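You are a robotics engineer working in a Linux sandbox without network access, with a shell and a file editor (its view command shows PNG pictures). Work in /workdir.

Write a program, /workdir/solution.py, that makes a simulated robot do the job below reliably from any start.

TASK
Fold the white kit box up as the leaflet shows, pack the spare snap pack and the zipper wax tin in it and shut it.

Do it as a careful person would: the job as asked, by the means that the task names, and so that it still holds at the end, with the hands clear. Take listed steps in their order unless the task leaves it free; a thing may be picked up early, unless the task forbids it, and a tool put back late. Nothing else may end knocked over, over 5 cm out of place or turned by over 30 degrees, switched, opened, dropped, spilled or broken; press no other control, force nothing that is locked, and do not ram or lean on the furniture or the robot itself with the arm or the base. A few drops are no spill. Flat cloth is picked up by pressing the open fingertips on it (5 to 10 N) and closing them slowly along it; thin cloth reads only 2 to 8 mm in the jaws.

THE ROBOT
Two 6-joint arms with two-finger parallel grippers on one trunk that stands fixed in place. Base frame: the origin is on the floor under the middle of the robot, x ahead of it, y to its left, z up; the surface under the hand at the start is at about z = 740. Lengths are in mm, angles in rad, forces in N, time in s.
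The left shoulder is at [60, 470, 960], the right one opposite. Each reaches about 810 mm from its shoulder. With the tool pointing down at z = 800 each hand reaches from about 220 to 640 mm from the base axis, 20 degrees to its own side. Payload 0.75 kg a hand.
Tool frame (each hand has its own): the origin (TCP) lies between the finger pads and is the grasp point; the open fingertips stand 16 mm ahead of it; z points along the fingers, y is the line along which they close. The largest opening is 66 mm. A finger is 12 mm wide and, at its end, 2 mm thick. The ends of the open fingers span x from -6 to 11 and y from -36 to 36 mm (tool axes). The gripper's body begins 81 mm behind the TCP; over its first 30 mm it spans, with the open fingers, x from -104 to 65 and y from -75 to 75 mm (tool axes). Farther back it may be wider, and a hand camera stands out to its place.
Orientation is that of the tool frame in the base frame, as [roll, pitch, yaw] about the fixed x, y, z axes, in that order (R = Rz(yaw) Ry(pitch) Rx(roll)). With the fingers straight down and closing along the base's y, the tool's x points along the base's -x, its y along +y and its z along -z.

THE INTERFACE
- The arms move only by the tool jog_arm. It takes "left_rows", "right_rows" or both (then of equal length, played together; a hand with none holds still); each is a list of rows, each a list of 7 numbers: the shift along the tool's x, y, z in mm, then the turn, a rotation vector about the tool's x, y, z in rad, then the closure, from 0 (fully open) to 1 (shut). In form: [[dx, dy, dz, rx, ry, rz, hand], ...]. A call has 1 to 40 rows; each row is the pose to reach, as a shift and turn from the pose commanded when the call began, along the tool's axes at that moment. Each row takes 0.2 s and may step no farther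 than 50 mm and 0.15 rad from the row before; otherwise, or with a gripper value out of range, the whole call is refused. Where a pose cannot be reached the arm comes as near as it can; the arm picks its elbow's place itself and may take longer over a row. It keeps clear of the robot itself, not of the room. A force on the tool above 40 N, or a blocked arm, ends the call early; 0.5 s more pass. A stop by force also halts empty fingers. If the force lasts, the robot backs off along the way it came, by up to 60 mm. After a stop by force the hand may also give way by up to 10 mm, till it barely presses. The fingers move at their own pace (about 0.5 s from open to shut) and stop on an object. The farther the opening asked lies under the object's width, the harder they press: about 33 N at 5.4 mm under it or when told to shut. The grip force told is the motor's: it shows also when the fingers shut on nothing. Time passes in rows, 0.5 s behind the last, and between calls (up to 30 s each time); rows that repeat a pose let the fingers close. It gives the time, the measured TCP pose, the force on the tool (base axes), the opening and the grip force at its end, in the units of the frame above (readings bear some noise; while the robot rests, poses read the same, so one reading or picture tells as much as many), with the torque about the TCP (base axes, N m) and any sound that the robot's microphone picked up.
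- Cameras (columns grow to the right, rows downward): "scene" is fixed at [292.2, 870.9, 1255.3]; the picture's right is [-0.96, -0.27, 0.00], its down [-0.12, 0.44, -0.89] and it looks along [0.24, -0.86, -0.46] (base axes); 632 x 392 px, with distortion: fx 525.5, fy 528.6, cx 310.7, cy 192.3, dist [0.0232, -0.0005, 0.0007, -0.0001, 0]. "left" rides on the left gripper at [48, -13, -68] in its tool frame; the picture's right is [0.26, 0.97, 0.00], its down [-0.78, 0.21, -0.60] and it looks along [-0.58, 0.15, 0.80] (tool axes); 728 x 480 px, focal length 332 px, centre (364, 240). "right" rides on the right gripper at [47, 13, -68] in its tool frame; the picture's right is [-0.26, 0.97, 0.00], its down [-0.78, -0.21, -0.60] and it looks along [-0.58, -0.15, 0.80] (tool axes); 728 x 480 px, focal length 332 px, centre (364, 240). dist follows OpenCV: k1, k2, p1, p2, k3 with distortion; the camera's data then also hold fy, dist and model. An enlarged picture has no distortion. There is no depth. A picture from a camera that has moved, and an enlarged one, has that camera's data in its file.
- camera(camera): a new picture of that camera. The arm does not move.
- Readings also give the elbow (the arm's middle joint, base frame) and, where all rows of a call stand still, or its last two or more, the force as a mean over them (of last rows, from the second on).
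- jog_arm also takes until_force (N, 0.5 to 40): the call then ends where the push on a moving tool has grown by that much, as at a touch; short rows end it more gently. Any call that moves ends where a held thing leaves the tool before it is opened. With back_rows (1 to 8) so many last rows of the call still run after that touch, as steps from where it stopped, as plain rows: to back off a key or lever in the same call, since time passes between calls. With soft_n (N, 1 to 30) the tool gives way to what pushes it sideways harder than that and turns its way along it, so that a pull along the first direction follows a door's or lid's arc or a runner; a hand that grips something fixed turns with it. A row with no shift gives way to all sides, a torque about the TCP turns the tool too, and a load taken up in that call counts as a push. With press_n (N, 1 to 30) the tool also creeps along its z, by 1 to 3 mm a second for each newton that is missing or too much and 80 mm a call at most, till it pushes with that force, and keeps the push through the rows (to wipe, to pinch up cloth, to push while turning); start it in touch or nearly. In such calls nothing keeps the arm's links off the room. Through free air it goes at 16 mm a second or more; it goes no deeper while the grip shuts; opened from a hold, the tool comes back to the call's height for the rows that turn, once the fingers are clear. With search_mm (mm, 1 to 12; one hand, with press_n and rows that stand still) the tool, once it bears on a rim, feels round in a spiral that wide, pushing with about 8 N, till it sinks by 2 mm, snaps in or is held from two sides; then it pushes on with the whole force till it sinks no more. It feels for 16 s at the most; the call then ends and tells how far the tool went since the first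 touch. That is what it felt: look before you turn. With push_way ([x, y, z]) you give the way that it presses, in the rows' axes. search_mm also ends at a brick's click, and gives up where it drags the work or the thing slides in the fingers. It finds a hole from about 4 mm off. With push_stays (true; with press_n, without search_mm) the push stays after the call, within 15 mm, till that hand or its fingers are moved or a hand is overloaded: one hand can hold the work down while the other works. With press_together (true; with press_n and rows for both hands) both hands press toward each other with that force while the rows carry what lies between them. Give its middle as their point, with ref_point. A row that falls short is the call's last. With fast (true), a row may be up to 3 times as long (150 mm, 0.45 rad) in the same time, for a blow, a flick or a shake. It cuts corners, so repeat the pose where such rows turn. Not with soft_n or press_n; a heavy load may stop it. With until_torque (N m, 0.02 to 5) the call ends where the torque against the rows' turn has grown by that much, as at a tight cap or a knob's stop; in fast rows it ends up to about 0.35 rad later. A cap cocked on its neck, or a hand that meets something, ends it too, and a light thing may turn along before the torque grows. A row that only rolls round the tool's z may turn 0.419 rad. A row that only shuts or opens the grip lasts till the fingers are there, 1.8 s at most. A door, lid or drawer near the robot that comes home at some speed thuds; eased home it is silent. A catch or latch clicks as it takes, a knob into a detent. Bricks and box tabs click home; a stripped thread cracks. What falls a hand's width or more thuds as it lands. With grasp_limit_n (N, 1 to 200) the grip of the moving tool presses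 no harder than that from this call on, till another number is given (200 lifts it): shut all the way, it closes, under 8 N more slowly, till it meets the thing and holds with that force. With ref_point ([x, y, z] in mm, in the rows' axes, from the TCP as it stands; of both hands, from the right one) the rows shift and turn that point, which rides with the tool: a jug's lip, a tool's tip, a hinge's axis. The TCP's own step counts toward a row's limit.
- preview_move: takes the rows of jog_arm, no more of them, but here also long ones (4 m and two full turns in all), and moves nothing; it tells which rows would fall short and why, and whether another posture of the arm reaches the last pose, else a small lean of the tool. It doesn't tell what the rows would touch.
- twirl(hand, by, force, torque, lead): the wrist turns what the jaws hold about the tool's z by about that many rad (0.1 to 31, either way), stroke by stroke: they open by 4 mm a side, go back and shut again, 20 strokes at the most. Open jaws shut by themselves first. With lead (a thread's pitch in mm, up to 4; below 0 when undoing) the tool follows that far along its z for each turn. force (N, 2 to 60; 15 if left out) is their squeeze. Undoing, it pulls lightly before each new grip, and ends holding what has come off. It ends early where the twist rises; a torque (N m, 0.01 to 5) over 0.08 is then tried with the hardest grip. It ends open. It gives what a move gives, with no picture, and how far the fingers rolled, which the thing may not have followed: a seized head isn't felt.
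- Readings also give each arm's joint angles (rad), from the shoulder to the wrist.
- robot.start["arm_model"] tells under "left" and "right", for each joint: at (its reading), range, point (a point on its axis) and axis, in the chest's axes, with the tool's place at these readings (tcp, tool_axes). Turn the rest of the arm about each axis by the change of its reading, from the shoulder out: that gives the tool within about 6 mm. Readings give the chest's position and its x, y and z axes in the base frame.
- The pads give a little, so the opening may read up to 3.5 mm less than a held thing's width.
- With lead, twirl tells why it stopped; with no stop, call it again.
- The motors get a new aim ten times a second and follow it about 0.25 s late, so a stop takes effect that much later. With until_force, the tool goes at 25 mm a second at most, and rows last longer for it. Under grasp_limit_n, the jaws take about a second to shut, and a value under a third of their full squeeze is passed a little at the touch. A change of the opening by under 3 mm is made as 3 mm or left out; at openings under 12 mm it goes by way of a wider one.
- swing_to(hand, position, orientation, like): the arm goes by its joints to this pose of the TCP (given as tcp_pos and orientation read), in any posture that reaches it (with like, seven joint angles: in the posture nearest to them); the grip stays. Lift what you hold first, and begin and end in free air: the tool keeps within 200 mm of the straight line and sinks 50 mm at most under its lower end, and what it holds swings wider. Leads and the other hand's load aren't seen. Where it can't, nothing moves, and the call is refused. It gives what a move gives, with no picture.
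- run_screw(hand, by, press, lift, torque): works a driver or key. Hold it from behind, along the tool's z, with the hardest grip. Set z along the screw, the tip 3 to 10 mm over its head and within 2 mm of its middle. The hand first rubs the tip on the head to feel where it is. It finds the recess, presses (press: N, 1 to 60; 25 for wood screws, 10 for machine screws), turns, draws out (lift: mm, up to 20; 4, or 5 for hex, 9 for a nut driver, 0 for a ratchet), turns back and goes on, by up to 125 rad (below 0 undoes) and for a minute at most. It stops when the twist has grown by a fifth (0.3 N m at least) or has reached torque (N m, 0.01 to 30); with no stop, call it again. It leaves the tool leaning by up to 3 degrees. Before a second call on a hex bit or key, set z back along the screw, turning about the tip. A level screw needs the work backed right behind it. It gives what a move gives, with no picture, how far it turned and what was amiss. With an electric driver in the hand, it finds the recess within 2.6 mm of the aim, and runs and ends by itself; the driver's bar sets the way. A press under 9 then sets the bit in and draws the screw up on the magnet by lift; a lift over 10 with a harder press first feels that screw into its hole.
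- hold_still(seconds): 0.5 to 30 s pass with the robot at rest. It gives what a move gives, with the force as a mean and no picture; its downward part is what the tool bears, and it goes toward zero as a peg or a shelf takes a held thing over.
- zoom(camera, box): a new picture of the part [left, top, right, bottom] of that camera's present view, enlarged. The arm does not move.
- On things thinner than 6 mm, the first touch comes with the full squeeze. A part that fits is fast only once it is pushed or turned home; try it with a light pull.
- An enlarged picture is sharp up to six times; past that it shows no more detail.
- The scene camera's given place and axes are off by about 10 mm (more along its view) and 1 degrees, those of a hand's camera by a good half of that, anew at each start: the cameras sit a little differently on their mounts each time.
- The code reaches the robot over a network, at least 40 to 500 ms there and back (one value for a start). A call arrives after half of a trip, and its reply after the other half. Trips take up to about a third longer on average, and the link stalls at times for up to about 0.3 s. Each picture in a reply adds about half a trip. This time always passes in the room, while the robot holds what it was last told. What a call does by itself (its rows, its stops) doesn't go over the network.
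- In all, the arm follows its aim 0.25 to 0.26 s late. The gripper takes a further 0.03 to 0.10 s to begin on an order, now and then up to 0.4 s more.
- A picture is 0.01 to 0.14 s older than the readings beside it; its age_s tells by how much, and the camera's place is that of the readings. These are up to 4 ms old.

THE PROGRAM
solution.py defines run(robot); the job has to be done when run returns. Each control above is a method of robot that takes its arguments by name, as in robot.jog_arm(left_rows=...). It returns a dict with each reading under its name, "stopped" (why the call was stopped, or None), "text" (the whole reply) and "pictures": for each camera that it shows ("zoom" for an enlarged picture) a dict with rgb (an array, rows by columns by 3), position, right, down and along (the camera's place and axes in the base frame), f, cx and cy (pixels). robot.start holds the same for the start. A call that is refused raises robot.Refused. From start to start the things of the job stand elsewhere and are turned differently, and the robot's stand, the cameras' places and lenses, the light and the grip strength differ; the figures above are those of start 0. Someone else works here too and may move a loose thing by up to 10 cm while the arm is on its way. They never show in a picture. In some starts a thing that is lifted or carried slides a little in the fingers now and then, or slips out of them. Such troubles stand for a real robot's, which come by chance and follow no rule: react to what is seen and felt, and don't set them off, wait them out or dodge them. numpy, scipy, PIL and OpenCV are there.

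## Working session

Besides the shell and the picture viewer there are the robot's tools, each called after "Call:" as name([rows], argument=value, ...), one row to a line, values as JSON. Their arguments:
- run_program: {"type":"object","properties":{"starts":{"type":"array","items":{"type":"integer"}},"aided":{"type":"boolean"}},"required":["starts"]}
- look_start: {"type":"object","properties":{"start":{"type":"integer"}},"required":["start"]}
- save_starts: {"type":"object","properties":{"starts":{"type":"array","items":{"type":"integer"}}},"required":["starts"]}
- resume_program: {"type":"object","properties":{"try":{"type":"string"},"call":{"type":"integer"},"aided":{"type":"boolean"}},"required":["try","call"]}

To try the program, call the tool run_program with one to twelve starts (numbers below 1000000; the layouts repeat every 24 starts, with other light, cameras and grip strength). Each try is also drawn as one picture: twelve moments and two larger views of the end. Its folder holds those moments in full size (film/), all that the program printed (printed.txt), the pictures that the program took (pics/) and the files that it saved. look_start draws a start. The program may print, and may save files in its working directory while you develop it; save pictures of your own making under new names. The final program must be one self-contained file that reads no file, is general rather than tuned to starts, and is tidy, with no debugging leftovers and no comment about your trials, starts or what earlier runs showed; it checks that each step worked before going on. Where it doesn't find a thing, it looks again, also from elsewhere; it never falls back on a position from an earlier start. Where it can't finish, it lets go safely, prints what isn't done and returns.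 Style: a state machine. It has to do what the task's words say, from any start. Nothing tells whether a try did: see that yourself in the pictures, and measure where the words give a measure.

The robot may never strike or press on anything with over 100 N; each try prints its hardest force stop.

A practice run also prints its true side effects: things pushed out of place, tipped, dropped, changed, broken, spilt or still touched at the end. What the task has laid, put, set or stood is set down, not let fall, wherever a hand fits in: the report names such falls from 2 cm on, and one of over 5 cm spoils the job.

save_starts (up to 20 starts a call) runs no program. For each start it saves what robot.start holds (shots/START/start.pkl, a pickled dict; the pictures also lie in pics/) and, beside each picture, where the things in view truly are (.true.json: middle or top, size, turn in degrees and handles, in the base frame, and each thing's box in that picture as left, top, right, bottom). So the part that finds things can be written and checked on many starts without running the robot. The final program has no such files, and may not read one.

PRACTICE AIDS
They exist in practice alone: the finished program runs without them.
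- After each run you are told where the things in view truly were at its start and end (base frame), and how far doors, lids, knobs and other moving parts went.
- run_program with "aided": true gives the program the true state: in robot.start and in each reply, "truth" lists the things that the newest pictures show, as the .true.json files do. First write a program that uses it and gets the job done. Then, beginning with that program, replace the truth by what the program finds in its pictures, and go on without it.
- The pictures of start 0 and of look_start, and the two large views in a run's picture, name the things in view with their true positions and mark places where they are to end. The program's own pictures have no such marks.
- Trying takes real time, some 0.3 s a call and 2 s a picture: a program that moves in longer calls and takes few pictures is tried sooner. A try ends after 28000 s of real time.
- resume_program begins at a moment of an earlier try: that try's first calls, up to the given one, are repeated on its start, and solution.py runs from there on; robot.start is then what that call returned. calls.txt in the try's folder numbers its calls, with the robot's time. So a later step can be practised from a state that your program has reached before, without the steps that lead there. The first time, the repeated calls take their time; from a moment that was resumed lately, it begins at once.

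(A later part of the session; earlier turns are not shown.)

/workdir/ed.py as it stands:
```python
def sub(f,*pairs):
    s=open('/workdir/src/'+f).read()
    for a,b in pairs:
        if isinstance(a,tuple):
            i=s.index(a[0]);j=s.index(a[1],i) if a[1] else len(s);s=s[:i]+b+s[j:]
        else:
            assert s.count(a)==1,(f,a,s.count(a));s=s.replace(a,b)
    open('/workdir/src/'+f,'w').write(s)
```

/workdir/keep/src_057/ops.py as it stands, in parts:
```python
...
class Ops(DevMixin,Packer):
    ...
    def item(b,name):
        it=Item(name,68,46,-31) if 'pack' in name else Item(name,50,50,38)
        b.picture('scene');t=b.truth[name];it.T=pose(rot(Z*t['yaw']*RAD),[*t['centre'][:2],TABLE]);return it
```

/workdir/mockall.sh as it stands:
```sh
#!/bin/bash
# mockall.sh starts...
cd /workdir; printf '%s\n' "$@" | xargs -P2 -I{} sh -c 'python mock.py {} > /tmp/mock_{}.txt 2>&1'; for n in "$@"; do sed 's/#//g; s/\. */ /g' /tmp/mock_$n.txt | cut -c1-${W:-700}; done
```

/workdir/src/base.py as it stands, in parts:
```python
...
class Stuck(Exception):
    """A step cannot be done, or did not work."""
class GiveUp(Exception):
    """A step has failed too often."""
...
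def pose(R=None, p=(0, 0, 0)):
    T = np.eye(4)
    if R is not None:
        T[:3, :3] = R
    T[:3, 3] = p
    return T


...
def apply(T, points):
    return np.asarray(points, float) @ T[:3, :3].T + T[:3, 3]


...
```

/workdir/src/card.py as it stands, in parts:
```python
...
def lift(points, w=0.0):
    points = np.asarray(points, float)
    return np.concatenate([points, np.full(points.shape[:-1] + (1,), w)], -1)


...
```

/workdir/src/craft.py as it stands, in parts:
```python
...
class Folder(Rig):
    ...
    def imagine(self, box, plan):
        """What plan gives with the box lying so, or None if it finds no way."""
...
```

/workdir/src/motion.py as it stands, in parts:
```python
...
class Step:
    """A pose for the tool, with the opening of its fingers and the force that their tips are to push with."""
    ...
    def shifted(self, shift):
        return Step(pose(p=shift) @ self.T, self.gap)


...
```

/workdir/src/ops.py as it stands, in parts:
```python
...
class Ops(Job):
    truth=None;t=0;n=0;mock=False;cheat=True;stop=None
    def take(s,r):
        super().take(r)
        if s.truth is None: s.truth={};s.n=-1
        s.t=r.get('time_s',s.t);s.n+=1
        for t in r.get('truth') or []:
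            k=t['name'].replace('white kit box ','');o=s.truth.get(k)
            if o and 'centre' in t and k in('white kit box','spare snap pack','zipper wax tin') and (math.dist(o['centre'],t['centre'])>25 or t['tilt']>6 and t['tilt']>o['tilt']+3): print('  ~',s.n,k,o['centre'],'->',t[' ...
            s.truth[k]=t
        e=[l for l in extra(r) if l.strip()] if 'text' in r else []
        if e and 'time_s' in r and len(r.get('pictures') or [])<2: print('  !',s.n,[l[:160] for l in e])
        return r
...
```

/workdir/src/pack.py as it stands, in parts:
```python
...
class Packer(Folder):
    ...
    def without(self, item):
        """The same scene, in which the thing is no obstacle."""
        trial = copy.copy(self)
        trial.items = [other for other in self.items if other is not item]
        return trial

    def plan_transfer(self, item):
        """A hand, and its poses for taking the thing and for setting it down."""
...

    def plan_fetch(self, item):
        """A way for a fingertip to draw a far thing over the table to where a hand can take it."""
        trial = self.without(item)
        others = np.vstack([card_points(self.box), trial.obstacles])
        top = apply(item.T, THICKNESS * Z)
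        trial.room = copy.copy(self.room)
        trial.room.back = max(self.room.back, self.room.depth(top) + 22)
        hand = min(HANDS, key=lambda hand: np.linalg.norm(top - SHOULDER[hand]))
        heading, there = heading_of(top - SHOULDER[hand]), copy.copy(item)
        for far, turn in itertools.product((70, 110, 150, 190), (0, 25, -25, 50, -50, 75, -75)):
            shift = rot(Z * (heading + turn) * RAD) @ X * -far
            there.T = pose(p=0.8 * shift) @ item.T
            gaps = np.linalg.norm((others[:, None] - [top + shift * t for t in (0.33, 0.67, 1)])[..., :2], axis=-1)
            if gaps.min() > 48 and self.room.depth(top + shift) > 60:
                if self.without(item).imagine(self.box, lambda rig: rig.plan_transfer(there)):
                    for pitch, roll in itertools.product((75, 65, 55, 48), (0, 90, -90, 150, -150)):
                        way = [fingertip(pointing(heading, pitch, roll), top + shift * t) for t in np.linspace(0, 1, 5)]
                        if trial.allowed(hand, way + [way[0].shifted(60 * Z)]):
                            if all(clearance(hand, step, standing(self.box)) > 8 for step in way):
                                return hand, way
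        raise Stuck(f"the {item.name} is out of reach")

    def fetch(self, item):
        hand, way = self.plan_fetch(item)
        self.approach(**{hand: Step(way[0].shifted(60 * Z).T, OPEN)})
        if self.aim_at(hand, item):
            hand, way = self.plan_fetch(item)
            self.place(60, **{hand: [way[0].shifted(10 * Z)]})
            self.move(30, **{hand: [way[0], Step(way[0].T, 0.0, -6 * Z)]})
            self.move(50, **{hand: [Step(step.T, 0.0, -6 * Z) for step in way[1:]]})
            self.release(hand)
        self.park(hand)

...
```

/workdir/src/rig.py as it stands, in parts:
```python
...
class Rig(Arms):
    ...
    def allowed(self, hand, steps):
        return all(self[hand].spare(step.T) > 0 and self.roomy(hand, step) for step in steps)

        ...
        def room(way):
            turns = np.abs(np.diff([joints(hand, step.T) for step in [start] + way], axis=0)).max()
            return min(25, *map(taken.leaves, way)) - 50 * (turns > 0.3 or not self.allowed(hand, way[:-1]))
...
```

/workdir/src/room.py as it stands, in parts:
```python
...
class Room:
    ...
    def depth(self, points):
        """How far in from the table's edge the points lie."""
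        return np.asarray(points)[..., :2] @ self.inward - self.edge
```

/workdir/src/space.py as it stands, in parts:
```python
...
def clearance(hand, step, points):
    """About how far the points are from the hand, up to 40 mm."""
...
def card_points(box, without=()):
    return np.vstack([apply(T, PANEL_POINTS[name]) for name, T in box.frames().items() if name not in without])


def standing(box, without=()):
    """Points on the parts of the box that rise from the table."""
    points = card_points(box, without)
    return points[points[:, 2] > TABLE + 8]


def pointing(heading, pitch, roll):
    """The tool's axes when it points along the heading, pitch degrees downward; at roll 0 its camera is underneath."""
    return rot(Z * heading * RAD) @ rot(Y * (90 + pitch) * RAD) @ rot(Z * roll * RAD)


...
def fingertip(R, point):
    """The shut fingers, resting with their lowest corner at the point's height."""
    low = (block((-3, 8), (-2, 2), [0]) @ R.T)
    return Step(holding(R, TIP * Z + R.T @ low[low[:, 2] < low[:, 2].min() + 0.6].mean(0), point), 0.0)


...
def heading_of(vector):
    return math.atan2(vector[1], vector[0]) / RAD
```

```bash
cd /workdir && cat > e.py <<'E'
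from ed import sub
sub('pack.py',
(('    def plan_fetch','    def fetch('),'''    def plan_fetch(self, item):
        """A way for a fingertip to draw a far thing over the table to where a hand can take it."""
        trial = self.without(item)
        others = np.vstack([card_points(self.box), trial.obstacles])
        top = apply(item.T, THICKNESS * Z) - 8 * lift(self.room.inward)
        trial.room = copy.copy(self.room)
        trial.room.back = max(self.room.back + 10, self.room.depth(top) + 28)
        hand = min(HANDS, key=lambda hand: np.linalg.norm(top - SHOULDER[hand]))
        heading, there = heading_of(top - SHOULDER[hand]), copy.copy(item)
        for far, turn in itertools.product((70, 110, 150, 190), (0, 25, -25, 50, -50, 75, -75)):
            shift = rot(Z * (heading + turn) * RAD) @ X * -far
            there.T = pose(p=0.8 * shift) @ item.T
            gaps = np.linalg.norm((others[:, None] - [top + shift * t for t in (0.33, 0.67, 1)])[..., :2], axis=-1)
            if gaps.min() > 48 and self.room.depth(top + shift) > 60:
                if self.without(item).imagine(self.box, lambda rig: rig.plan_transfer(there)):
                    for pitch, swing, roll in itertools.product((75, 65, 58, 52), (0, -15, 15), (0, 90, -90, 150, -150)):
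                        way = [fingertip(pointing(heading + swing, pitch, roll), top + shift * t) for t in np.linspace(0, 1, 5)]
                        if trial.allowed(hand, way + [Step(way[0].shifted(60 * Z).T, OPEN)]):
                            if all(clearance(hand, step, standing(self.box)) > 8 for step in way):
                                return hand, way
        raise Stuck(f"the {item.name} is out of reach")

'''))
E
python e.py && timeout 550 ./mockall.sh 10 18 8 21 4
```

```text
slide [361 7  50 ] -90 carry [361 7  50 ] -90 carry [365 5  20 ] -8 carry [489 4   0 ] 90 carry [431 -50 ] 20 fetch spare snap pack WARN call 311 {'right back': 15} ['fetch', 'fetch', 'approach', 'travel', 'move'] END done 10 ok 353 calls 797 s; cpu 12
slide [346 5  50 ] -90 carry [346 5  50 ] -90 carry [350 6  20 ] -8 carry [474 7   0 ] 90 carry [416 8 -50 ] 20 fetch spare snap pack WARN call 313 {'right back': 23} ['fetch', 'fetch', 'approach', 'travel', 'move'] END done 18 ok 355 calls 808 s; cpu 12
slide [311 9  50 ] -90 carry [315 8  20 ] -8 carry [439 8   0 ] 90 carry [381 6 -50 ] 20 fetch spare snap pack WARN call 304 {'right back': 1} ['fetch', 'fetch', 'approach', 'travel', 'move'] END done 8 ok 346 calls 791 s; cpu 17
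slide [360 1  50 ] -90 carry [364 3  26 6] -8 carry [488 4   0 ] 90 carry [430 6 -50 ] 20 fetch zipper wax tin WARN call 304 {'right back': 1} ['fetch', 'fetch', 'approach', 'travel', 'move'] END done 21 ok 346 calls 801 s; cpu 13
slide [308 8  50 ] -90 carry [313 20 ] -8 carry [437 2   0 ] 90 carry [379 6 -50 ] 20 fetch spare snap pack END done 4 ok 347 calls 806 s; cpu 16
```

```bash
cd /workdir && python - <<'E'
from ed import sub
sub('ops.py',("        s.t=r.get('time_s',s.t);s.n+=1\n","        s.t=r.get('time_s',s.t);s.n+=1\n        if s.n>s.cap: raise GiveUp('cap')\n"),("stop=None\n","stop=None;cap=760\n"))
E
cat solution.py
```

```text
import sys; sys.path.insert(0,'/workdir/src')
from ops import *
def run(robot):
    go(robot)
```

Call:
run_program(starts=[34,42,32,45,28,40,35,44], aided=true)

```text
start 34: the program ran to its end; ended at 1009 s after 552 calls; force stops 0; side effects: none; picture: runs/061_start34/film.png
truly, at the start (base frame, mm): white kit box middle [435.0, 42.0, 741.0], turned 2.0 degrees; spare snap pack middle [668.0, -241.0, 749.0], turned -91.0 degrees; white kit box inside top [435.0, 44.0, 743.0], turned 2.0 degrees; zipper wax tin middle [519.0, -252.0, 749.0], turned 139.0 degrees; white kit box left back ear middle [318.0, 130.0, 741.0], turned to 0.0 degrees (shut 90.0, open 0.0); white kit box left side middle [321.0, 38.0, 741.0], turned to -0.0 degrees (shut 90.0, open 0.0); white kit box back wall middle [431.0, 136.0, 741.0], turned to -0.0 degrees (shut 90.0, open 0.0); white kit box left lid wing middle [325.0, 224.0, 741.0], turned to 0.0 degrees (shut 90.0, open 0.0); white kit box left front ear middle [325.0, -55.0, 741.0], turned to -0.0 degrees (shut 90.0, open 0.0); white kit box lid middle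 [428.0, 225.0, 741.0], turned to 0.0 degrees (shut 90.0, open 0.0); white kit box front wall middle [439.0, -52.0, 741.0], turned to -0.0 degrees (shut 90.0, open 0.0); white kit box wall top middle [440.0, -83.0, 741.0], turned to -0.0 degrees (shut 90.0, open 0.0); white kit box right back ear middle [545.0, 139.0, 741.0], turned to 0.0 degrees (shut 90.0, open 0.0); white kit box right side middle [549.0, 47.0, 741.0], turned to 0.0 degrees (shut 90.0, open 0.0); white kit box inner wall middle [442.0, -113.0, 741.0], turned to -0.0 degrees (shut 90.0, open 0.0); white kit box right lid wing middle [530.0, 233.0, 741.0], turned to 0.0 degrees (shut 90.0, open 0.0)
truly, at the end (base frame, mm): white kit box middle [436.0, -60.0, 742.0], turned 21.0 degrees; white kit box wall top middle [459.0, -119.0, 797.0], turned to 86.5 degrees (shut 90.0, open 0.0); white kit box left side middle [355.0, -91.0, 769.0], turned to 89.9 degrees (shut 90.0, open 0.0); white kit box left lid wing middle [360.0, -84.0, 773.0], turned to 96.7 degrees (shut 90.0, open 0.0); white kit box front wall middle [460.0, -122.0, 769.0], turned to 89.5 degrees (shut 90.0, open 0.0); white kit box inner wall middle [458.0, -116.0, 770.0], turned to 92.7 degrees (shut 90.0, open 0.0); white kit box lid flap middle [456.0, -111.0, 767.0], turned to 84.6 degrees (shut 90.0, open 0.0); white kit box lid middle [433.0, -53.0, 793.0], turned to 95.2 degrees (shut 90.0, open 0.0); white kit box back wall middle [412.0, 3.0, 769.0], turned to 87.9 degrees (shut 90.0, open 0.0); white kit box right back ear middle [466.0, 20.0, 769.0], turned to 89.5 degrees (shut 90.0, open 0.0); white kit box right lid wing middle [509.0, -26.0, 773.0], turned to 94.1 degrees (shut 90.0, open 0.0); white kit box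 right side middle [517.0, -29.0, 769.0], turned to 89.8 degrees (shut 90.0, open 0.0)
truly, parts that move: white kit box left back ear turns from 90 (shut) to 0 (open) degrees: 0 at the start, -38.1 to 163.4 on the way, 89.5 at the end; white kit box left side turns from 90 (shut) to 0 (open) degrees: -0 at the start, -0 to 149.4 on the way, 89.9 at the end; white kit box back wall turns from 90 (shut) to 0 (open) degrees: -0 at the start, -6.4 to 90.5 on the way, 87.9 at the end; white kit box left lid wing turns from 90 (shut) to 0 (open) degrees: 0 at the start, 0 to 166.1 on the way, 96.7 at the end; white kit box left front ear turns from 90 (shut) to 0 (open) degrees: -0 at the start, -38.1 to 159.7 on the way, 89.6 at the end; white kit box lid turns from 90 (shut) to 0 (open) degrees: 0 at the start, -0.1 to 95.2 on the way, 95.2 at the end; white kit box front wall turns from 90 (shut) to 0 (open) degrees: -0 at the start, -0.2 to 90.5 on the way, 89.5 at the end; white kit box wall top turns from 90 (shut) to 0 (open) degrees: -0 at the start, -0 to 96.6 on the way, 86.5 at the end

start 42: the program ran to its end; ended at 1461 s after 713 calls; force stops 1, the hardest at 40 N; side effects: none; picture: runs/061_start42/film.png
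truly, at the start (base frame, mm): white kit box middle [465.0, 27.0, 741.0], turned 9.0 degrees; spare snap pack middle [661.0, -192.0, 749.0], turned 100.0 degrees; white kit box inside top [464.0, 29.0, 743.0], turned 9.0 degrees; zipper wax tin middle [526.0, -216.0, 749.0], turned 169.0 degrees; white kit box left back ear middle [338.0, 101.0, 741.0], turned to 0.0 degrees (shut 90.0, open 0.0); white kit box left side middle [352.0, 9.0, 741.0], turned to 0.0 degrees (shut 90.0, open 0.0); white kit box left lid wing middle [335.0, 195.0, 741.0], turned to 0.0 degrees (shut 90.0, open 0.0); white kit box back wall middle [450.0, 120.0, 741.0], turned to -0.0 degrees (shut 90.0, open 0.0); white kit box lid middle [437.0, 208.0, 741.0], turned to 0.0 degrees (shut 90.0, open 0.0); white kit box left front ear middle [366.0, -82.0, 741.0], turned to -0.0 degrees (shut 90.0, open 0.0); white kit box front wall middle [479.0, -66.0, 741.0], turned to -0.0 degrees (shut 90.0, open 0.0); white kit box lid flap middle [424.0, 291.0, 741.0], turned to 0.0 degrees (shut 90.0, open 0.0); white kit box right back ear middle [563.0, 136.0, 741.0], turned to 0.0 degrees (shut 90.0, open 0.0); white kit box right lid wing middle [537.0, 227.0, 741.0], turned to 0.0 degrees (shut 90.0, open 0.0); white kit box wall top middle [484.0, -97.0, 741.0], turned to -0.0 degrees (shut 90.0, open 0.0); white kit box right side middle [577.0, 44.0, 741.0], turned to 0.0 degrees (shut 90.0, open 0.0)
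truly, at the end (base frame, mm): white kit box middle [477.0, -65.0, 741.0], turned 25.0 degrees; white kit box lid middle [457.0, -24.0, 797.0], turned to 119.2 degrees (shut 90.0, open 0.0); white kit box lid flap middle [492.0, -98.0, 810.0], turned to 23.4 degrees (shut 90.0, open 0.0); white kit box wall top middle [504.0, -123.0, 797.0], turned to 81.3 degrees (shut 90.0, open 0.0); white kit box front wall middle [505.0, -126.0, 769.0], turned to 89.6 degrees (shut 90.0, open 0.0); white kit box right lid wing middle [529.0, 1.0, 779.0], turned to 108.6 degrees (shut 90.0, open 0.0); white kit box back wall middle [440.0, 13.0, 761.0], turned to 45.2 degrees (shut 90.0, open 0.0); white kit box left lid wing middle [392.0, -63.0, 779.0], turned to 108.7 degrees (shut 90.0, open 0.0); white kit box right front ear middle [556.0, -98.0, 770.0], turned to 89.9 degrees (shut 90.0, open 0.0); white kit box right back ear middle [537.0, 1.0, 769.0], turned to 172.0 degrees (shut 90.0, open 0.0); white kit box left back ear middle [387.0, -70.0, 769.0], turned to 172.0 degrees (shut 90.0, open 0.0); white kit box right side middle [555.0, -28.0, 769.0], turned to 88.6 degrees (shut 90.0, open 0.0); white kit box left side middle [398.0, -102.0, 769.0], turned to 88.6 degrees (shut 90.0, open 0.0); kit box leaflet middle [757.0, 224.0, 873.0], turned -84.0 degrees
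truly, parts that move: white kit box left back ear turns from 90 (shut) to 0 (open) degrees: 0 at the start, -40.9 to 172 on the way, 172 at the end; white kit box left side turns from 90 (shut) to 0 (open) degrees: 0 at the start, 0 to 150 on the way, 88.6 at the end; white kit box left lid wing turns from 90 (shut) to 0 (open) degrees: 0 at the start, 0 to 164.7 on the way, 108.7 at the end; white kit box back wall turns from 90 (shut) to 0 (open) degrees: -0 at the start, -3.8 to 90.9 on the way, 45.2 at the end; white kit box lid turns from 90 (shut) to 0 (open) degrees: 0 at the start, -0.1 to 124.4 on the way, 119.2 at the end; white kit box left front ear turns from 90 (shut) to 0 (open) degrees: -0 at the start, -40.9 to 160.1 on the way, 89.9 at the end; white kit box front wall turns from 90 (shut) to 0 (open) degrees: -0 at the start, -0.9 to 90.5 on the way, 89.6 at the end; white kit box lid flap turns from 90 (shut) to 0 (open) degrees: 0 at the start, 0 to 108.8 on the way, 23.4 at the end

start 32: the program ran to its end; ended at 1028 s after 575 calls; force stops 0; side effects: none; picture: runs/061_start32/film.png
truly, at the start (base frame, mm): white kit box middle [432.0, -19.0, 741.0], turned 21.0 degrees; spare snap pack middle [602.0, -225.0, 749.0], turned -41.0 degrees; white kit box inside top [431.0, -18.0, 743.0], turned 21.0 degrees; zipper wax tin middle [359.0, -261.0, 749.0], turned 1.0 degrees; white kit box back wall middle [398.0, 68.0, 741.0], turned to -0.0 degrees (shut 90.0, open 0.0); white kit box left back ear middle [292.0, 26.0, 741.0], turned to 0.0 degrees (shut 90.0, open 0.0); white kit box left side middle [326.0, -61.0, 741.0], turned to 0.0 degrees (shut 90.0, open 0.0); white kit box left lid wing middle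 [269.0, 117.0, 741.0], turned to 0.0 degrees (shut 90.0, open 0.0); white kit box lid middle [366.0, 151.0, 741.0], turned to 0.0 degrees (shut 90.0, open 0.0); white kit box right back ear middle [505.0, 108.0, 741.0], turned to 0.0 degrees (shut 90.0, open 0.0); white kit box left front ear middle [359.0, -147.0, 741.0], turned to -0.0 degrees (shut 90.0, open 0.0); white kit box front wall middle [466.0, -107.0, 741.0], turned to -0.0 degrees (shut 90.0, open 0.0); white kit box right side middle [538.0, 22.0, 741.0], turned to 0.0 degrees (shut 90.0, open 0.0); white kit box right lid wing middle [460.0, 191.0, 741.0], turned to 0.0 degrees (shut 90.0, open 0.0); white kit box lid flap middle [335.0, 230.0, 741.0], turned to 0.0 degrees (shut 90.0, open 0.0); white kit box wall top middle [477.0, -136.0, 741.0], turned to -0.0 degrees (shut 90.0, open 0.0)
truly, at the end (base frame, mm): white kit box middle [390.0, -61.0, 741.0], turned 22.0 degrees; white kit box wall top middle [414.0, -120.0, 797.0], turned to 85.1 degrees (shut 90.0, open 0.0); white kit box front wall middle [415.0, -123.0, 769.0], turned to 89.5 degrees (shut 90.0, open 0.0); white kit box left side middle [310.0, -94.0, 769.0], turned to 89.9 degrees (shut 90.0, open 0.0); white kit box left lid wing middle [315.0, -86.0, 773.0], turned to 98.2 degrees (shut 90.0, open 0.0); white kit box inner wall middle [412.0, -117.0, 770.0], turned to 94.1 degrees (shut 90.0, open 0.0); white kit box lid flap middle [410.0, -112.0, 767.0], turned to 84.6 degrees (shut 90.0, open 0.0); white kit box lid middle [387.0, -55.0, 793.0], turned to 95.2 degrees (shut 90.0, open 0.0); white kit box back wall middle [364.0, 1.0, 769.0], turned to 87.9 degrees (shut 90.0, open 0.0); white kit box right side middle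 [470.0, -29.0, 769.0], turned to 89.8 degrees (shut 90.0, open 0.0); kit box leaflet middle [711.0, 173.0, 873.0], turned -88.0 degrees; blue window panel middle [385.0, 565.0, 753.0], turned -90.0 degrees
truly, parts that move: white kit box back wall turns from 90 (shut) to 0 (open) degrees: -0 at the start, -2 to 90.5 on the way, 87.9 at the end; white kit box left back ear turns from 90 (shut) to 0 (open) degrees: 0 at the start, -49.8 to 159 on the way, 89.5 at the end; white kit box left side turns from 90 (shut) to 0 (open) degrees: 0 at the start, 0 to 152.4 on the way, 89.9 at the end; white kit box left lid wing turns from 90 (shut) to 0 (open) degrees: 0 at the start, 0 to 168.4 on the way, 98.2 at the end; white kit box lid turns from 90 (shut) to 0 (open) degrees: 0 at the start, -0.1 to 95.2 on the way, 95.2 at the end; white kit box right back ear turns from 90 (shut) to 0 (open) degrees: 0 at the start, -27.2 to 157.8 on the way, 89.6 at the end; white kit box left front ear turns from 90 (shut) to 0 (open) degrees: -0 at the start, -49.8 to 157.3 on the way, 89.6 at the end; white kit box front wall turns from 90 (shut) to 0 (open) degrees: -0 at the start, -0.2 to 90.5 on the way, 89.5 at the end

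start 45: the program ran to its end; ended at 983 s after 544 calls; force stops 0; side effects: none; picture: runs/061_start45/film.png
truly, at the start (base frame, mm): white kit box middle [441.0, 42.0, 741.0], turned -13.0 degrees; spare snap pack middle [396.0, -218.0, 749.0], turned -30.0 degrees; white kit box inside top [441.0, 43.0, 743.0], turned -13.0 degrees; zipper wax tin middle [664.0, -131.0, 749.0], turned -124.0 degrees; white kit box left side middle [330.0, 67.0, 741.0], turned to 0.0 degrees (shut 90.0, open 0.0); white kit box left back ear middle [351.0, 158.0, 741.0], turned to 0.0 degrees (shut 90.0, open 0.0); white kit box back wall middle [462.0, 133.0, 741.0], turned to 0.0 degrees (shut 90.0, open 0.0); white kit box left front ear middle [309.0, -23.0, 741.0], turned to -0.0 degrees (shut 90.0, open 0.0); white kit box left lid wing middle [383.0, 246.0, 741.0], turned to 0.0 degrees (shut 90.0, open 0.0); white kit box front wall middle [420.0, -50.0, 741.0], turned to -0.0 degrees (shut 90.0, open 0.0); white kit box lid middle [483.0, 220.0, 741.0], turned to 0.0 degrees (shut 90.0, open 0.0); white kit box wall top middle [413.0, -80.0, 741.0], turned to -0.0 degrees (shut 90.0, open 0.0); white kit box inner wall middle [406.0, -110.0, 741.0], turned to -0.0 degrees (shut 90.0, open 0.0); white kit box right side middle [552.0, 16.0, 741.0], turned to 0.0 degrees (shut 90.0, open 0.0); white kit box right back ear middle [573.0, 106.0, 741.0], turned to 0.0 degrees (shut 90.0, open 0.0); white kit box lid flap middle [502.0, 302.0, 741.0], turned to 0.0 degrees (shut 90.0, open 0.0)
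truly, at the end (base frame, mm): white kit box middle [439.0, -64.0, 741.0], turned 20.0 degrees; white kit box wall top middle [461.0, -124.0, 797.0], turned to 88.1 degrees (shut 90.0, open 0.0); white kit box left side middle [358.0, -95.0, 769.0], turned to 89.9 degrees (shut 90.0, open 0.0); white kit box left lid wing middle [362.0, -87.0, 773.0], turned to 96.1 degrees (shut 90.0, open 0.0); white kit box front wall middle [462.0, -127.0, 769.0], turned to 89.5 degrees (shut 90.0, open 0.0); white kit box inner wall middle [460.0, -120.0, 770.0], turned to 91.1 degrees (shut 90.0, open 0.0); white kit box lid middle [437.0, -58.0, 793.0], turned to 95.2 degrees (shut 90.0, open 0.0); white kit box lid flap middle [458.0, -116.0, 767.0], turned to 84.6 degrees (shut 90.0, open 0.0); white kit box back wall middle [415.0, -1.0, 769.0], turned to 87.9 degrees (shut 90.0, open 0.0); white kit box right back ear middle [470.0, 15.0, 769.0], turned to 89.6 degrees (shut 90.0, open 0.0); white kit box right lid wing middle [512.0, -32.0, 773.0], turned to 97.0 degrees (shut 90.0, open 0.0); white kit box right side middle [520.0, -34.0, 769.0], turned to 89.8 degrees (shut 90.0, open 0.0)
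truly, parts that move: white kit box left side turns from 90 (shut) to 0 (open) degrees: 0 at the start, 0 to 151.3 on the way, 89.9 at the end; white kit box left back ear turns from 90 (shut) to 0 (open) degrees: 0 at the start, -45.9 to 159.2 on the way, 89.5 at the end; white kit box back wall turns from 90 (shut) to 0 (open) degrees: 0 at the start, -2 to 90.5 on the way, 87.9 at the end; white kit box left front ear turns from 90 (shut) to 0 (open) degrees: -0 at the start, -45.9 to 158.4 on the way, 89.6 at the end; white kit box left lid wing turns from 90 (shut) to 0 (open) degrees: 0 at the start, 0 to 165.3 on the way, 96.1 at the end; white kit box front wall turns from 90 (shut) to 0 (open) degrees: -0 at the start, -0.1 to 90.5 on the way, 89.5 at the end; white kit box lid turns from 90 (shut) to 0 (open) degrees: 0 at the start, -0.1 to 95.2 on the way, 95.2 at the end; white kit box wall top turns from 90 (shut) to 0 (open) degrees: -0 at the start, -0 to 97.4 on the way, 88.1 at the end

start 28: the program ran to its end; ended at 1047 s after 578 calls; force stops 0; side effects: none; picture: runs/061_start28/film.png
truly, at the start (base frame, mm): white kit box middle [414.0, 115.0, 741.0], turned 136.0 degrees; spare snap pack middle [574.0, -359.0, 749.0], turned -75.0 degrees; white kit box inside top [413.0, 113.0, 743.0], turned 136.0 degrees; zipper wax tin middle [341.0, -245.0, 749.0], turned -121.0 degrees; white kit box back wall middle [349.0, 47.0, 741.0], turned to -0.0 degrees (shut 90.0, open 0.0); white kit box right back ear middle [268.0, 127.0, 741.0], turned to 0.0 degrees (shut 90.0, open 0.0); white kit box right side middle [332.0, 194.0, 741.0], turned to 0.0 degrees (shut 90.0, open 0.0); white kit box lid middle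 [287.0, -18.0, 741.0], turned to -0.0 degrees (shut 90.0, open 0.0); white kit box right lid wing middle [211.0, 51.0, 741.0], turned to 0.0 degrees (shut 90.0, open 0.0); white kit box left back ear middle [432.0, -31.0, 741.0], turned to 0.0 degrees (shut 90.0, open 0.0); white kit box front wall middle [480.0, 183.0, 741.0], turned to -0.0 degrees (shut 90.0, open 0.0); white kit box left side middle [497.0, 35.0, 741.0], turned to -0.0 degrees (shut 90.0, open 0.0); white kit box left lid wing middle [359.0, -91.0, 741.0], turned to 0.0 degrees (shut 90.0, open 0.0); white kit box right front ear middle [396.0, 260.0, 741.0], turned to -0.0 degrees (shut 90.0, open 0.0); white kit box wall top middle [501.0, 205.0, 741.0], turned to -0.0 degrees (shut 90.0, open 0.0); white kit box lid flap middle [229.0, -78.0, 741.0], turned to 0.0 degrees (shut 90.0, open 0.0)
truly, at the end (base frame, mm): white kit box middle [390.0, -62.0, 741.0], turned 22.0 degrees; white kit box wall top middle [414.0, -121.0, 797.0], turned to 88.0 degrees (shut 90.0, open 0.0); white kit box left front ear middle [361.0, -143.0, 769.0], turned to 89.6 degrees (shut 90.0, open 0.0); white kit box left side middle [310.0, -95.0, 769.0], turned to 89.8 degrees (shut 90.0, open 0.0); white kit box left lid wing middle [315.0, -88.0, 773.0], turned to 98.4 degrees (shut 90.0, open 0.0); white kit box front wall middle [416.0, -124.0, 769.0], turned to 89.5 degrees (shut 90.0, open 0.0); white kit box inner wall middle [413.0, -117.0, 770.0], turned to 91.2 degrees (shut 90.0, open 0.0); white kit box lid flap middle [411.0, -113.0, 767.0], turned to 84.6 degrees (shut 90.0, open 0.0); white kit box lid middle [387.0, -56.0, 793.0], turned to 95.2 degrees (shut 90.0, open 0.0); white kit box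 right front ear middle [467.0, -99.0, 769.0], turned to 89.6 degrees (shut 90.0, open 0.0); white kit box back wall middle [364.0, 0.0, 769.0], turned to 87.9 degrees (shut 90.0, open 0.0); white kit box right lid wing middle [462.0, -27.0, 773.0], turned to 95.1 degrees (shut 90.0, open 0.0); white kit box right side middle [470.0, -29.0, 769.0], turned to 90.3 degrees (shut 90.0, open 0.0); kit box leaflet middle [719.0, 192.0, 873.0], turned -85.0 degrees; blue window panel middle [385.0, 565.0, 753.0], turned -90.0 degrees
truly, parts that move: white kit box back wall turns from 90 (shut) to 0 (open) degrees: -0 at the start, -5.2 to 90.5 on the way, 87.9 at the end; white kit box right back ear turns from 90 (shut) to 0 (open) degrees: 0 at the start, -55.3 to 157.9 on the way, 89.5 at the end; white kit box right side turns from 90 (shut) to 0 (open) degrees: 0 at the start, 0 to 154 on the way, 90.3 at the end; white kit box lid turns from 90 (shut) to 0 (open) degrees: -0 at the start, -0.2 to 95.2 on the way, 95.2 at the end; white kit box right lid wing turns from 90 (shut) to 0 (open) degrees: 0 at the start, 0 to 163.3 on the way, 95.1 at the end; white kit box left back ear turns from 90 (shut) to 0 (open) degrees: 0 at the start, -30.4 to 163.1 on the way, 89.5 at the end; white kit box front wall turns from 90 (shut) to 0 (open) degrees: -0 at the start, -0.1 to 90.5 on the way, 89.5 at the end; white kit box left side turns from 90 (shut) to 0 (open) degrees: -0 at the start, -0 to 147.5 on the way, 89.8 at the end

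start 40: the program ran to its end; ended at 966 s after 515 calls; force stops 3, the hardest at 40 N; side effects: none; picture: runs/061_start40/film.png
truly, at the start (base frame, mm): white kit box middle [424.0, 148.0, 741.0], turned 150.0 degrees; spare snap pack middle [529.0, -242.0, 749.0], turned 49.0 degrees; white kit box inside top [423.0, 147.0, 743.0], turned 150.0 degrees; zipper wax tin middle [436.0, -319.0, 749.0], turned 28.0 degrees; white kit box right back ear middle [279.0, 126.0, 741.0], turned to 0.0 degrees (shut 90.0, open 0.0); white kit box right side middle [326.0, 206.0, 741.0], turned to -0.0 degrees (shut 90.0, open 0.0); white kit box back wall middle [377.0, 67.0, 741.0], turned to 0.0 degrees (shut 90.0, open 0.0); white kit box right lid wing middle [242.0, 39.0, 741.0], turned to 0.0 degrees (shut 90.0, open 0.0); white kit box right front ear middle [372.0, 285.0, 741.0], turned to -0.0 degrees (shut 90.0, open 0.0); white kit box lid middle [332.0, -10.0, 741.0], turned to 0.0 degrees (shut 90.0, open 0.0); white kit box front wall middle [472.0, 229.0, 741.0], turned to -0.0 degrees (shut 90.0, open 0.0); white kit box lid flap middle [289.0, -83.0, 741.0], turned to -0.0 degrees (shut 90.0, open 0.0); white kit box left lid wing middle [419.0, -64.0, 741.0], turned to 0.0 degrees (shut 90.0, open 0.0); white kit box wall top middle [487.0, 256.0, 741.0], turned to -0.0 degrees (shut 90.0, open 0.0); white kit box left back ear middle [476.0, 11.0, 741.0], turned to 0.0 degrees (shut 90.0, open 0.0); white kit box left side middle [523.0, 90.0, 741.0], turned to -0.0 degrees (shut 90.0, open 0.0)
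truly, at the end (base frame, mm): white kit box middle [330.0, 115.0, 742.0], turned -5.0 degrees; spare snap pack middle [529.0, -242.0, 749.0], turned 49.0 degrees; white kit box inside top [330.0, 117.0, 743.0], turned -5.0 degrees; zipper wax tin middle [436.0, -319.0, 749.0], turned 28.0 degrees; white kit box left back ear middle [276.0, 185.0, 771.0], turned to 85.9 degrees (shut 90.0, open 0.0); white kit box right back ear middle [394.0, 176.0, 771.0], turned to 84.9 degrees (shut 90.0, open 0.0); white kit box back wall middle [337.0, 209.0, 742.0], turned to -0.4 degrees (shut 90.0, open 0.0); white kit box left side middle [242.0, 122.0, 769.0], turned to 87.2 degrees (shut 90.0, open 0.0); white kit box lid middle [344.0, 298.0, 741.0], turned to 0.3 degrees (shut 90.0, open 0.0); white kit box right side middle [418.0, 108.0, 769.0], turned to 85.5 degrees (shut 90.0, open 0.0); white kit box inner wall middle [323.0, 33.0, 806.0], turned to 67.2 degrees (shut 90.0, open 0.0); white kit box left lid wing middle [243.0, 309.0, 742.0], turned to 0.8 degrees (shut 90.0, open 0.0); white kit box right lid wing middle [447.0, 292.0, 742.0], turned to 0.0 degrees (shut 90.0, open 0.0); white kit box right front ear middle [384.0, 49.0, 771.0], turned to 94.0 degrees (shut 90.0, open 0.0); white kit box left front ear middle [266.0, 54.0, 770.0], turned to 84.8 degrees (shut 90.0, open 0.0); white kit box wall top middle [321.0, 12.0, 787.0], turned to 27.2 degrees (shut 90.0, open 0.0)
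truly, parts that move: white kit box right back ear turns from 90 (shut) to 0 (open) degrees: 0 at the start, -24.3 to 155.4 on the way, 84.9 at the end; white kit box right side turns from 90 (shut) to 0 (open) degrees: -0 at the start, -0 to 145.1 on the way, 85.5 at the end; white kit box back wall turns from 90 (shut) to 0 (open) degrees: 0 at the start, -15.6 to 0.5 on the way, -0.4 at the end; white kit box right lid wing turns from 90 (shut) to 0 (open) degrees: 0 at the start, -0.2 to 0.4 on the way, 0 at the end; white kit box right front ear turns from 90 (shut) to 0 (open) degrees: -0 at the start, -24.3 to 158.8 on the way, 94 at the end; white kit box lid turns from 90 (shut) to 0 (open) degrees: 0 at the start, -0.2 to 11 on the way, 0.3 at the end; white kit box front wall turns from 90 (shut) to 0 (open) degrees: -0 at the start, -0.4 to 90.7 on the way, 49.2 at the end; white kit box lid flap turns from 90 (shut) to 0 (open) degrees: -0 at the start, -0 to 0.1 on the way, 0.1 at the end

start 35: the program ran to its end; ended at 887 s after 453 calls; force stops 3, the hardest at 45 N; side effects: none; picture: runs/061_start35/film.png
truly, at the start (base frame, mm): white kit box middle [400.0, 32.0, 741.0], turned -29.0 degrees; spare snap pack middle [554.0, -212.0, 749.0], turned -9.0 degrees; white kit box inside top [401.0, 34.0, 743.0], turned -29.0 degrees; zipper wax tin middle [381.0, -226.0, 749.0], turned -29.0 degrees; white kit box left side middle [300.0, 88.0, 741.0], turned to -0.0 degrees (shut 90.0, open 0.0); white kit box left back ear middle [346.0, 169.0, 741.0], turned to 0.0 degrees (shut 90.0, open 0.0); white kit box back wall middle [446.0, 114.0, 741.0], turned to -0.0 degrees (shut 90.0, open 0.0); white kit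 box left front ear middle [255.0, 8.0, 741.0], turned to -0.0 degrees (shut 90.0, open 0.0); white kit box front wall middle [354.0, -50.0, 741.0], turned to -0.0 degrees (shut 90.0, open 0.0); white kit box right front ear middle [454.0, -104.0, 741.0], turned to -0.0 degrees (shut 90.0, open 0.0); white kit box inner wall middle [323.0, -103.0, 741.0], turned to -0.0 degrees (shut 90.0, open 0.0); white kit box wall top middle [338.0, -77.0, 741.0], turned to -0.0 degrees (shut 90.0, open 0.0); white kit box left lid wing middle [402.0, 245.0, 741.0], turned to 0.0 degrees (shut 90.0, open 0.0); white kit box right side middle [499.0, -24.0, 741.0], turned to 0.0 degrees (shut 90.0, open 0.0); white kit box lid middle [490.0, 192.0, 741.0], turned to 0.0 degrees (shut 90.0, open 0.0); white kit box right back ear middle [545.0, 57.0, 741.0], turned to 0.0 degrees (shut 90.0, open 0.0)
truly, at the end (base frame, mm): white kit box middle [328.0, 40.0, 742.0], turned -5.0 degrees; spare snap pack middle [554.0, -212.0, 749.0], turned -9.0 degrees; white kit box inside top [328.0, 41.0, 743.0], turned -5.0 degrees; zipper wax tin middle [381.0, -226.0, 749.0], turned -29.0 degrees; white kit box lid middle [342.0, 222.0, 742.0], turned to -0.0 degrees (shut 90.0, open 0.0); white kit box left back ear middle [274.0, 107.0, 771.0], turned to 91.3 degrees (shut 90.0, open 0.0); white kit box lid flap middle [349.0, 306.0, 742.0], turned to 0.2 degrees (shut 90.0, open 0.0); white kit box right back ear middle [390.0, 97.0, 769.0], turned to 92.9 degrees (shut 90.0, open 0.0); white kit box left lid wing middle [240.0, 233.0, 742.0], turned to 0.1 degrees (shut 90.0, open 0.0); white kit box inner wall middle [321.0, -38.0, 809.0], turned to 35.7 degrees (shut 90.0, open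 0.0); white kit box wall top middle [320.0, -60.0, 788.0], turned to 53.0 degrees (shut 90.0, open 0.0); white kit box back wall middle [335.0, 134.0, 742.0], turned to -0.0 degrees (shut 90.0, open 0.0); white kit box right lid wing middle [445.0, 217.0, 742.0], turned to 0.2 degrees (shut 90.0, open 0.0); white kit box front wall middle [321.0, -44.0, 763.0], turned to 51.8 degrees (shut 90.0, open 0.0); white kit box left side middle [239.0, 47.0, 769.0], turned to 85.6 degrees (shut 90.0, open 0.0); white kit box right side middle [414.0, 33.0, 769.0], turned to 89.7 degrees (shut 90.0, open 0.0)
truly, parts that move: white kit box left side turns from 90 (shut) to 0 (open) degrees: -0 at the start, -0 to 145.1 on the way, 85.6 at the end; white kit box left back ear turns from 90 (shut) to 0 (open) degrees: 0 at the start, -24.2 to 158.1 on the way, 91.3 at the end; white kit box back wall turns from 90 (shut) to 0 (open) degrees: -0 at the start, -2.4 to 0.4 on the way, -0 at the end; white kit box left front ear turns from 90 (shut) to 0 (open) degrees: -0 at the start, -24.2 to 156.8 on the way, 92.7 at the end; white kit box front wall turns from 90 (shut) to 0 (open) degrees: -0 at the start, -0.2 to 91.1 on the way, 51.8 at the end; white kit box right front ear turns from 90 (shut) to 0 (open) degrees: -0 at the start, -49 to 160 on the way, 94.2 at the end; white kit box inner wall turns from 90 (shut) to 0 (open) degrees: -0 at the start, -0 to 108.9 on the way, 35.7 at the end; white kit box wall top turns from 90 (shut) to 0 (open) degrees: -0 at the start, -0 to 97.2 on the way, 53 at the end

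start 44: the program ran to its end; ended at 1152 s after 575 calls; force stops 0; side effects: none; picture: runs/061_start44/film.png
truly, at the start (base frame, mm): white kit box middle [463.0, 6.0, 741.0], turned 1.0 degrees; spare snap pack middle [494.0, -266.0, 749.0], turned 61.0 degrees; white kit box inside top [463.0, 8.0, 743.0], turned 1.0 degrees; zipper wax tin middle [401.0, -258.0, 749.0], turned 152.0 degrees; white kit box left back ear middle [347.0, 97.0, 741.0], turned to 0.0 degrees (shut 90.0, open 0.0); white kit box left side middle [349.0, 4.0, 741.0], turned to 0.0 degrees (shut 90.0, open 0.0); white kit box left lid wing middle [357.0, 190.0, 741.0], turned to 0.0 degrees (shut 90.0, open 0.0); white kit box back wall middle [461.0, 100.0, 741.0], turned to -0.0 degrees (shut 90.0, open 0.0); white kit box lid middle [460.0, 189.0, 741.0], turned to 0.0 degrees (shut 90.0, open 0.0); white kit box left front ear middle [351.0, -89.0, 741.0], turned to -0.0 degrees (shut 90.0, open 0.0); white kit box inner wall middle [466.0, -150.0, 741.0], turned to -0.0 degrees (shut 90.0, open 0.0); white kit box wall top middle [465.0, -119.0, 741.0], turned to -0.0 degrees (shut 90.0, open 0.0); white kit box front wall middle [465.0, -88.0, 741.0], turned to -0.0 degrees (shut 90.0, open 0.0); white kit box lid flap middle [458.0, 274.0, 741.0], turned to 0.0 degrees (shut 90.0, open 0.0); white kit box right back ear middle [575.0, 100.0, 741.0], turned to 0.0 degrees (shut 90.0, open 0.0); white kit box right side middle [577.0, 8.0, 741.0], turned to 0.0 degrees (shut 90.0, open 0.0)
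truly, at the end (base frame, mm): white kit box middle [440.0, -66.0, 741.0], turned 22.0 degrees; white kit box left front ear middle [411.0, -146.0, 769.0], turned to 89.6 degrees (shut 90.0, open 0.0); white kit box wall top middle [464.0, -124.0, 797.0], turned to 90.0 degrees (shut 90.0, open 0.0); white kit box left side middle [359.0, -99.0, 769.0], turned to 89.7 degrees (shut 90.0, open 0.0); white kit box left lid wing middle [364.0, -91.0, 773.0], turned to 96.5 degrees (shut 90.0, open 0.0); white kit box front wall middle [465.0, -128.0, 769.0], turned to 89.5 degrees (shut 90.0, open 0.0); white kit box inner wall middle [462.0, -121.0, 769.0], turned to 89.3 degrees (shut 90.0, open 0.0); white kit box lid middle [437.0, -59.0, 793.0], turned to 94.9 degrees (shut 90.0, open 0.0); white kit box lid flap middle [460.0, -117.0, 767.0], turned to 84.9 degrees (shut 90.0, open 0.0); white kit box right front ear middle [517.0, -103.0, 769.0], turned to 89.6 degrees (shut 90.0, open 0.0); white kit box back wall middle [414.0, -3.0, 769.0], turned to 87.9 degrees (shut 90.0, open 0.0); white kit box right back ear middle [468.0, 15.0, 769.0], turned to 89.5 degrees (shut 90.0, open 0.0); white kit box right lid wing middle [511.0, -31.0, 773.0], turned to 98.9 degrees (shut 90.0, open 0.0); white kit box right side middle [520.0, -33.0, 769.0], turned to 89.7 degrees (shut 90.0, open 0.0)
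truly, parts that move: white kit box left back ear turns from 90 (shut) to 0 (open) degrees: 0 at the start, -46.3 to 158.2 on the way, 89.5 at the end; white kit box left side turns from 90 (shut) to 0 (open) degrees: 0 at the start, 0 to 151.4 on the way, 89.7 at the end; white kit box left lid wing turns from 90 (shut) to 0 (open) degrees: 0 at the start, 0 to 168.6 on the way, 96.5 at the end; white kit box back wall turns from 90 (shut) to 0 (open) degrees: -0 at the start, -5.1 to 90.8 on the way, 87.9 at the end; white kit box lid turns from 90 (shut) to 0 (open) degrees: 0 at the start, -0.2 to 94.9 on the way, 94.9 at the end; white kit box left front ear turns from 90 (shut) to 0 (open) degrees: -0 at the start, -46.4 to 159.9 on the way, 89.6 at the end; white kit box inner wall turns from 90 (shut) to 0 (open) degrees: -0 at the start, -0 to 100.5 on the way, 89.3 at the end; white kit box wall top turns from 90 (shut) to 0 (open) degrees: -0 at the start, -0 to 98.2 on the way, 90 at the end
```

```bash
cd /workdir; W=1700 python brief.py runs/061_start*
```

```text
061_start28 | findingbox@0 | side-1@35 SLIDE fit0.03 SLIDE fit0.13 SLIDE SLIDE s-=86 e--=-14 e-+=-14 | side1@131 s+=90 e+-=-28 e++=-28 | ear-11@158 e-+=93 | ear-1-1@186 e--=94 | ear11@212 s+=84 e++=93 | ear1-1@238 e+-=93 | front@264 CARRY front=41 | rollingfro@303 !click, click'] front=90 top=80 inner=99 | lockingtab@331 top=88 inner=92 | wing-1@346 CARRY w-=99 | wing1@386 w+=96 | flap@411 CARRY flap=62 | back@453 back=40 flap=58 | zipperwaxt@478 | drawingspa@500 FETCH | sparesnapp@517 | loweringli@544 | tuckingfla@555 back=88 lid=95 flap=85 END done
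061_start32 | findingbox@0 | side-1@35 SLIDE fit0.08 SLIDE s-=89 e--=-25 e-+=-25 | side1@94 CARRY s+=85 e+-=-12 e++=-12 | ear-11@134 s-=84 e-+=94 | ear-1-1@162 e--=93 | ear11@187 e++=93 | ear1-1@215 e+-=93 | front@243 CARRY s-=90 front=44 | rollingfro@284 !click, click'] front=90 top=79 inner=100 | lockingtab@314 top=85 inner=94 | wing-1@329 CARRY w-=99 | wing1@371 w+=95 | flap@397 CARRY flap=62 | back@441 back=39 flap=58 | zipperwaxt@468 | drawingspa@493 FETCH | sparesnapp@512 | loweringli@541 | tuckingfla@551 back=88 lid=95 flap=85 END done
061_start34 | findingbox@0 | side-1@35 SLIDE fit0.13 s-=87 e--=-18 e-+=-18 | side1@80 CARRY s+=86 e+-=-13 e++=-13 | ear-11@119 e-+=93 | ear-1-1@147 e--=94 | ear11@173 s+=82 e++=87 | ear1-1@199 e+-=94 | front@226 CARRY front=46 | rollingfro@264 !click, click'] front=90 top=80 inner=99 | lockingtab@292 top=87 inner=93 | wing-1@306 CARRY w-=98 | wing1@348 w+=95 | flap@373 CARRY flap=56 | back@415 back=40 | zipperwaxt@441 | drawingspa@471 FETCH | sparesnapp@490 | loweringli@517 | tuckingfla@529 back=88 lid=95 flap=85 END done
061_start35 | findingbox@0 | side-1@39 SLIDE fit0.09 s-=85 e--=-10 e-+=-10 | side1@86 CARRY s+=89 e+-=-24 e++=-24 | ear-11@130 e-+=93 | ear-1-1@155 e--=93 | ear11@183 s+=84 e++=93 | ear1-1@210 e+-=94 | front@236 CARRY front=43 | rollingfro@278 front=90 top=70 inner=108 (est top=85) (est inner=95) | lockingtab@303 <lock: the box is no longer where it was.> | gettingoni@324 front=51 top=52 inner=63 e--=88 s+=90 e+-=90 (est front=90) (est top=85) (est inner=95) | lockingtab#2@332 e--=93 e+-=94 (est front=43) (est top=31) (est inner=95) | rollingfro#2@364 <roll: the fingers shut on nothing.> | gettingoni@377 inner=54 (est top=18) (est inner=90) | rollingfro#3@385 !stopped in row 27 (right hand): the fo <roll: a finger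 was stopped.> | gettingoni#2@395 inner=30 (est top=-1) (est inner=84) | rollingfro#4@403 !stopped in row 1 (right hand): the for front=43 inner=40 (est top=-0) (est inner=93) | rollingfro#5@433 !stopped in row 27 (right hand): the fo <roll: a finger was stopped.> | gettingoni#3@445 front=52 inner=36 (est top=-0) (est inner=93) | rollingfro#6@453 END rolling the front wall did not work
061_start40 | findingbox@0 | side-1@38 SLIDE !stopped in row 30 (right hand): the fo fit0.06 SLIDE SLIDE s-=91 e--=-32 e-+=-32 | side1@116 CARRY s+=85 e+-=-10 e++=-10 | ear-11@159 s-=84 e-+=91 | ear-1-1@185 s-=80 e--=81 | ear11@210 e++=92 | ear1-1@238 e+-=94 | front@263 CARRY front=42 | rollingfro@303 front=50 top=27 inner=67 s-=88 e--=85 e+-=89 (est front=96) (est top=85) (est inner=95) | lockingtab@330 front=41 inner=63 (est top=9) (est inner=78) | rollingfro#2@363 !stopped in row 1 (right hand): the for front=50 inner=67 e+-=94 (est front=97) (est top=85) (est inner=95) | lockingtab#2@394 (est front=93) (est top=49) (est inner=95) | rollingfro#3@429 CARRY front=17 top=20 e--=81 e+-=89 (est front=93) (est top=49) (est inner=95) (est e--=90) fit0.15 (est front=93) (est top=49) (est inner=95) (est e--=90) fit0.59 !stopped in row 27 (right hand): the fo <roll: a finger was stopped.> | gettingoni@464 front=29 top=27 e+-=93 (est top=9) (est inner=83) | rollingfro#4@472 <roll: the fingers shut on nothing.> | gettingoni#2@486 front=41 e-+=90 e++=88 (est top=10) (est inner=84) | rollingfro#5@494 <roll: the fingers shut on nothing.> | gettingoni#3@507 front=49 e-+=86 (est front=55) (est top=8) (est inner=81) | rollingfro#6@515 END rolling the front wall did not work
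061_start42 | findingbox@0 | side-1@37 SLIDE fit0.12 s-=88 e--=-19 e-+=-19 | side1@84 CARRY s+=86 e+-=-13 e++=-13 | ear-11@125 e-+=94 | ear-1-1@152 e--=94 | ear11@180 e++=93 | ear1-1@205 e+-=95 | front@230 CARRY s-=89 front=49 | rollingfro@269 !click, click'] front=90 top=80 inner=100 | lockingtab@298 | wing-1@312 CARRY w-=97 | wing1@353 w+=97 | flap@378 CARRY flap=61 | back@418 back=39 flap=57 | zipperwaxt@445 | drawingspa@469 FETCH | sparesnapp@486 | loweringli@511 | tuckingfla@523 back=52 lid=55 flap=26 (est lid=42) (est flap=60) fit0.47 | loweringli#2@568 ~box !stopped in row 17 (left hand): the for <lower: a finger was stopped.> | gettingoni@578 (est lid=43) (est flap=60) fit0.32 (est lid=43) (est flap=60) fit0.49 | loweringli#3@591 | tuckingfla#2@607 back=67 lid=89 w-=104 e-+=168 w+=104 e++=168 (est back=89) (est lid=61) (est flap=60) (est e-+=96) (est e++=94) fit0.45 | tuckingfla#3@633 back=56 lid=110 e-+=172 e++=172 (est back=92) (est lid=80) (est flap=95) (est e-+=96) (est w-=97) (est e++=94) fit0.53 | tuckingfla#4@650 lid=87 e-+=162 e++=162 (est back=62) (est lid=81) (est flap=95) (est e-+=96) (est e++=94) fit0.46 | loweringli#4@686 | tuckingfla#5@698 back=45 lid=119 flap=23 w-=109 e-+=172 w+=109 e++=172 (est back=87) (est lid=81) (est flap=95) (est e-+=96) (est w-=97) (est e++=94) (est w+=98) fit0.39 | tuckingfla#6@713 END tucking the flap in did not work
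061_start44 | findingbox@0 | side-1@36 SLIDE fit0.09 s-=89 e--=-23 e-+=-23 | side1@84 CARRY s+=86 e+-=-13 e++=-13 | ear-11@126 s-=83 e-+=94 | ear-1-1@151 e--=94 | ear11@179 e++=92 | ear1-1@205 e+-=94 | front@232 CARRY front=47 | rollingfro@274 !click, click'] front=90 top=80 inner=99 | lockingtab@303 top=90 inner=89 | wing-1@318 CARRY w-=100 | wing1@361 w+=92 | wing1#2@388 w+=100 | flap@412 CARRY flap=61 | back@452 back=39 SEARCH | sparesnapp@479 SEARCH | zipperwaxt@510 | loweringli@537 | tuckingfla@548 back=88 lid=95 flap=85 END done
061_start45 | findingbox@0 | side-1@35 SLIDE fit0.04 s-=88 e--=-22 e-+=-22 | side1@78 CARRY s+=84 e+-=-9 e++=-9 | ear-11@121 s-=84 e-+=93 | ear-1-1@146 e--=94 | ear11@172 e++=95 | ear1-1@200 e+-=94 | front@226 CARRY front=44 | rollingfro@267 !click, click'] front=90 top=80 inner=99 | lockingtab@295 top=88 inner=91 | wing-1@308 CARRY w-=97 | wing1@349 w+=98 | flap@374 CARRY flap=59 | back@415 back=39 | sparesnapp@440 | drawingzip@467 FETCH | zipperwaxt@482 | loweringli@507 | tuckingfla@518 back=88 lid=95 flap=85 END done
```

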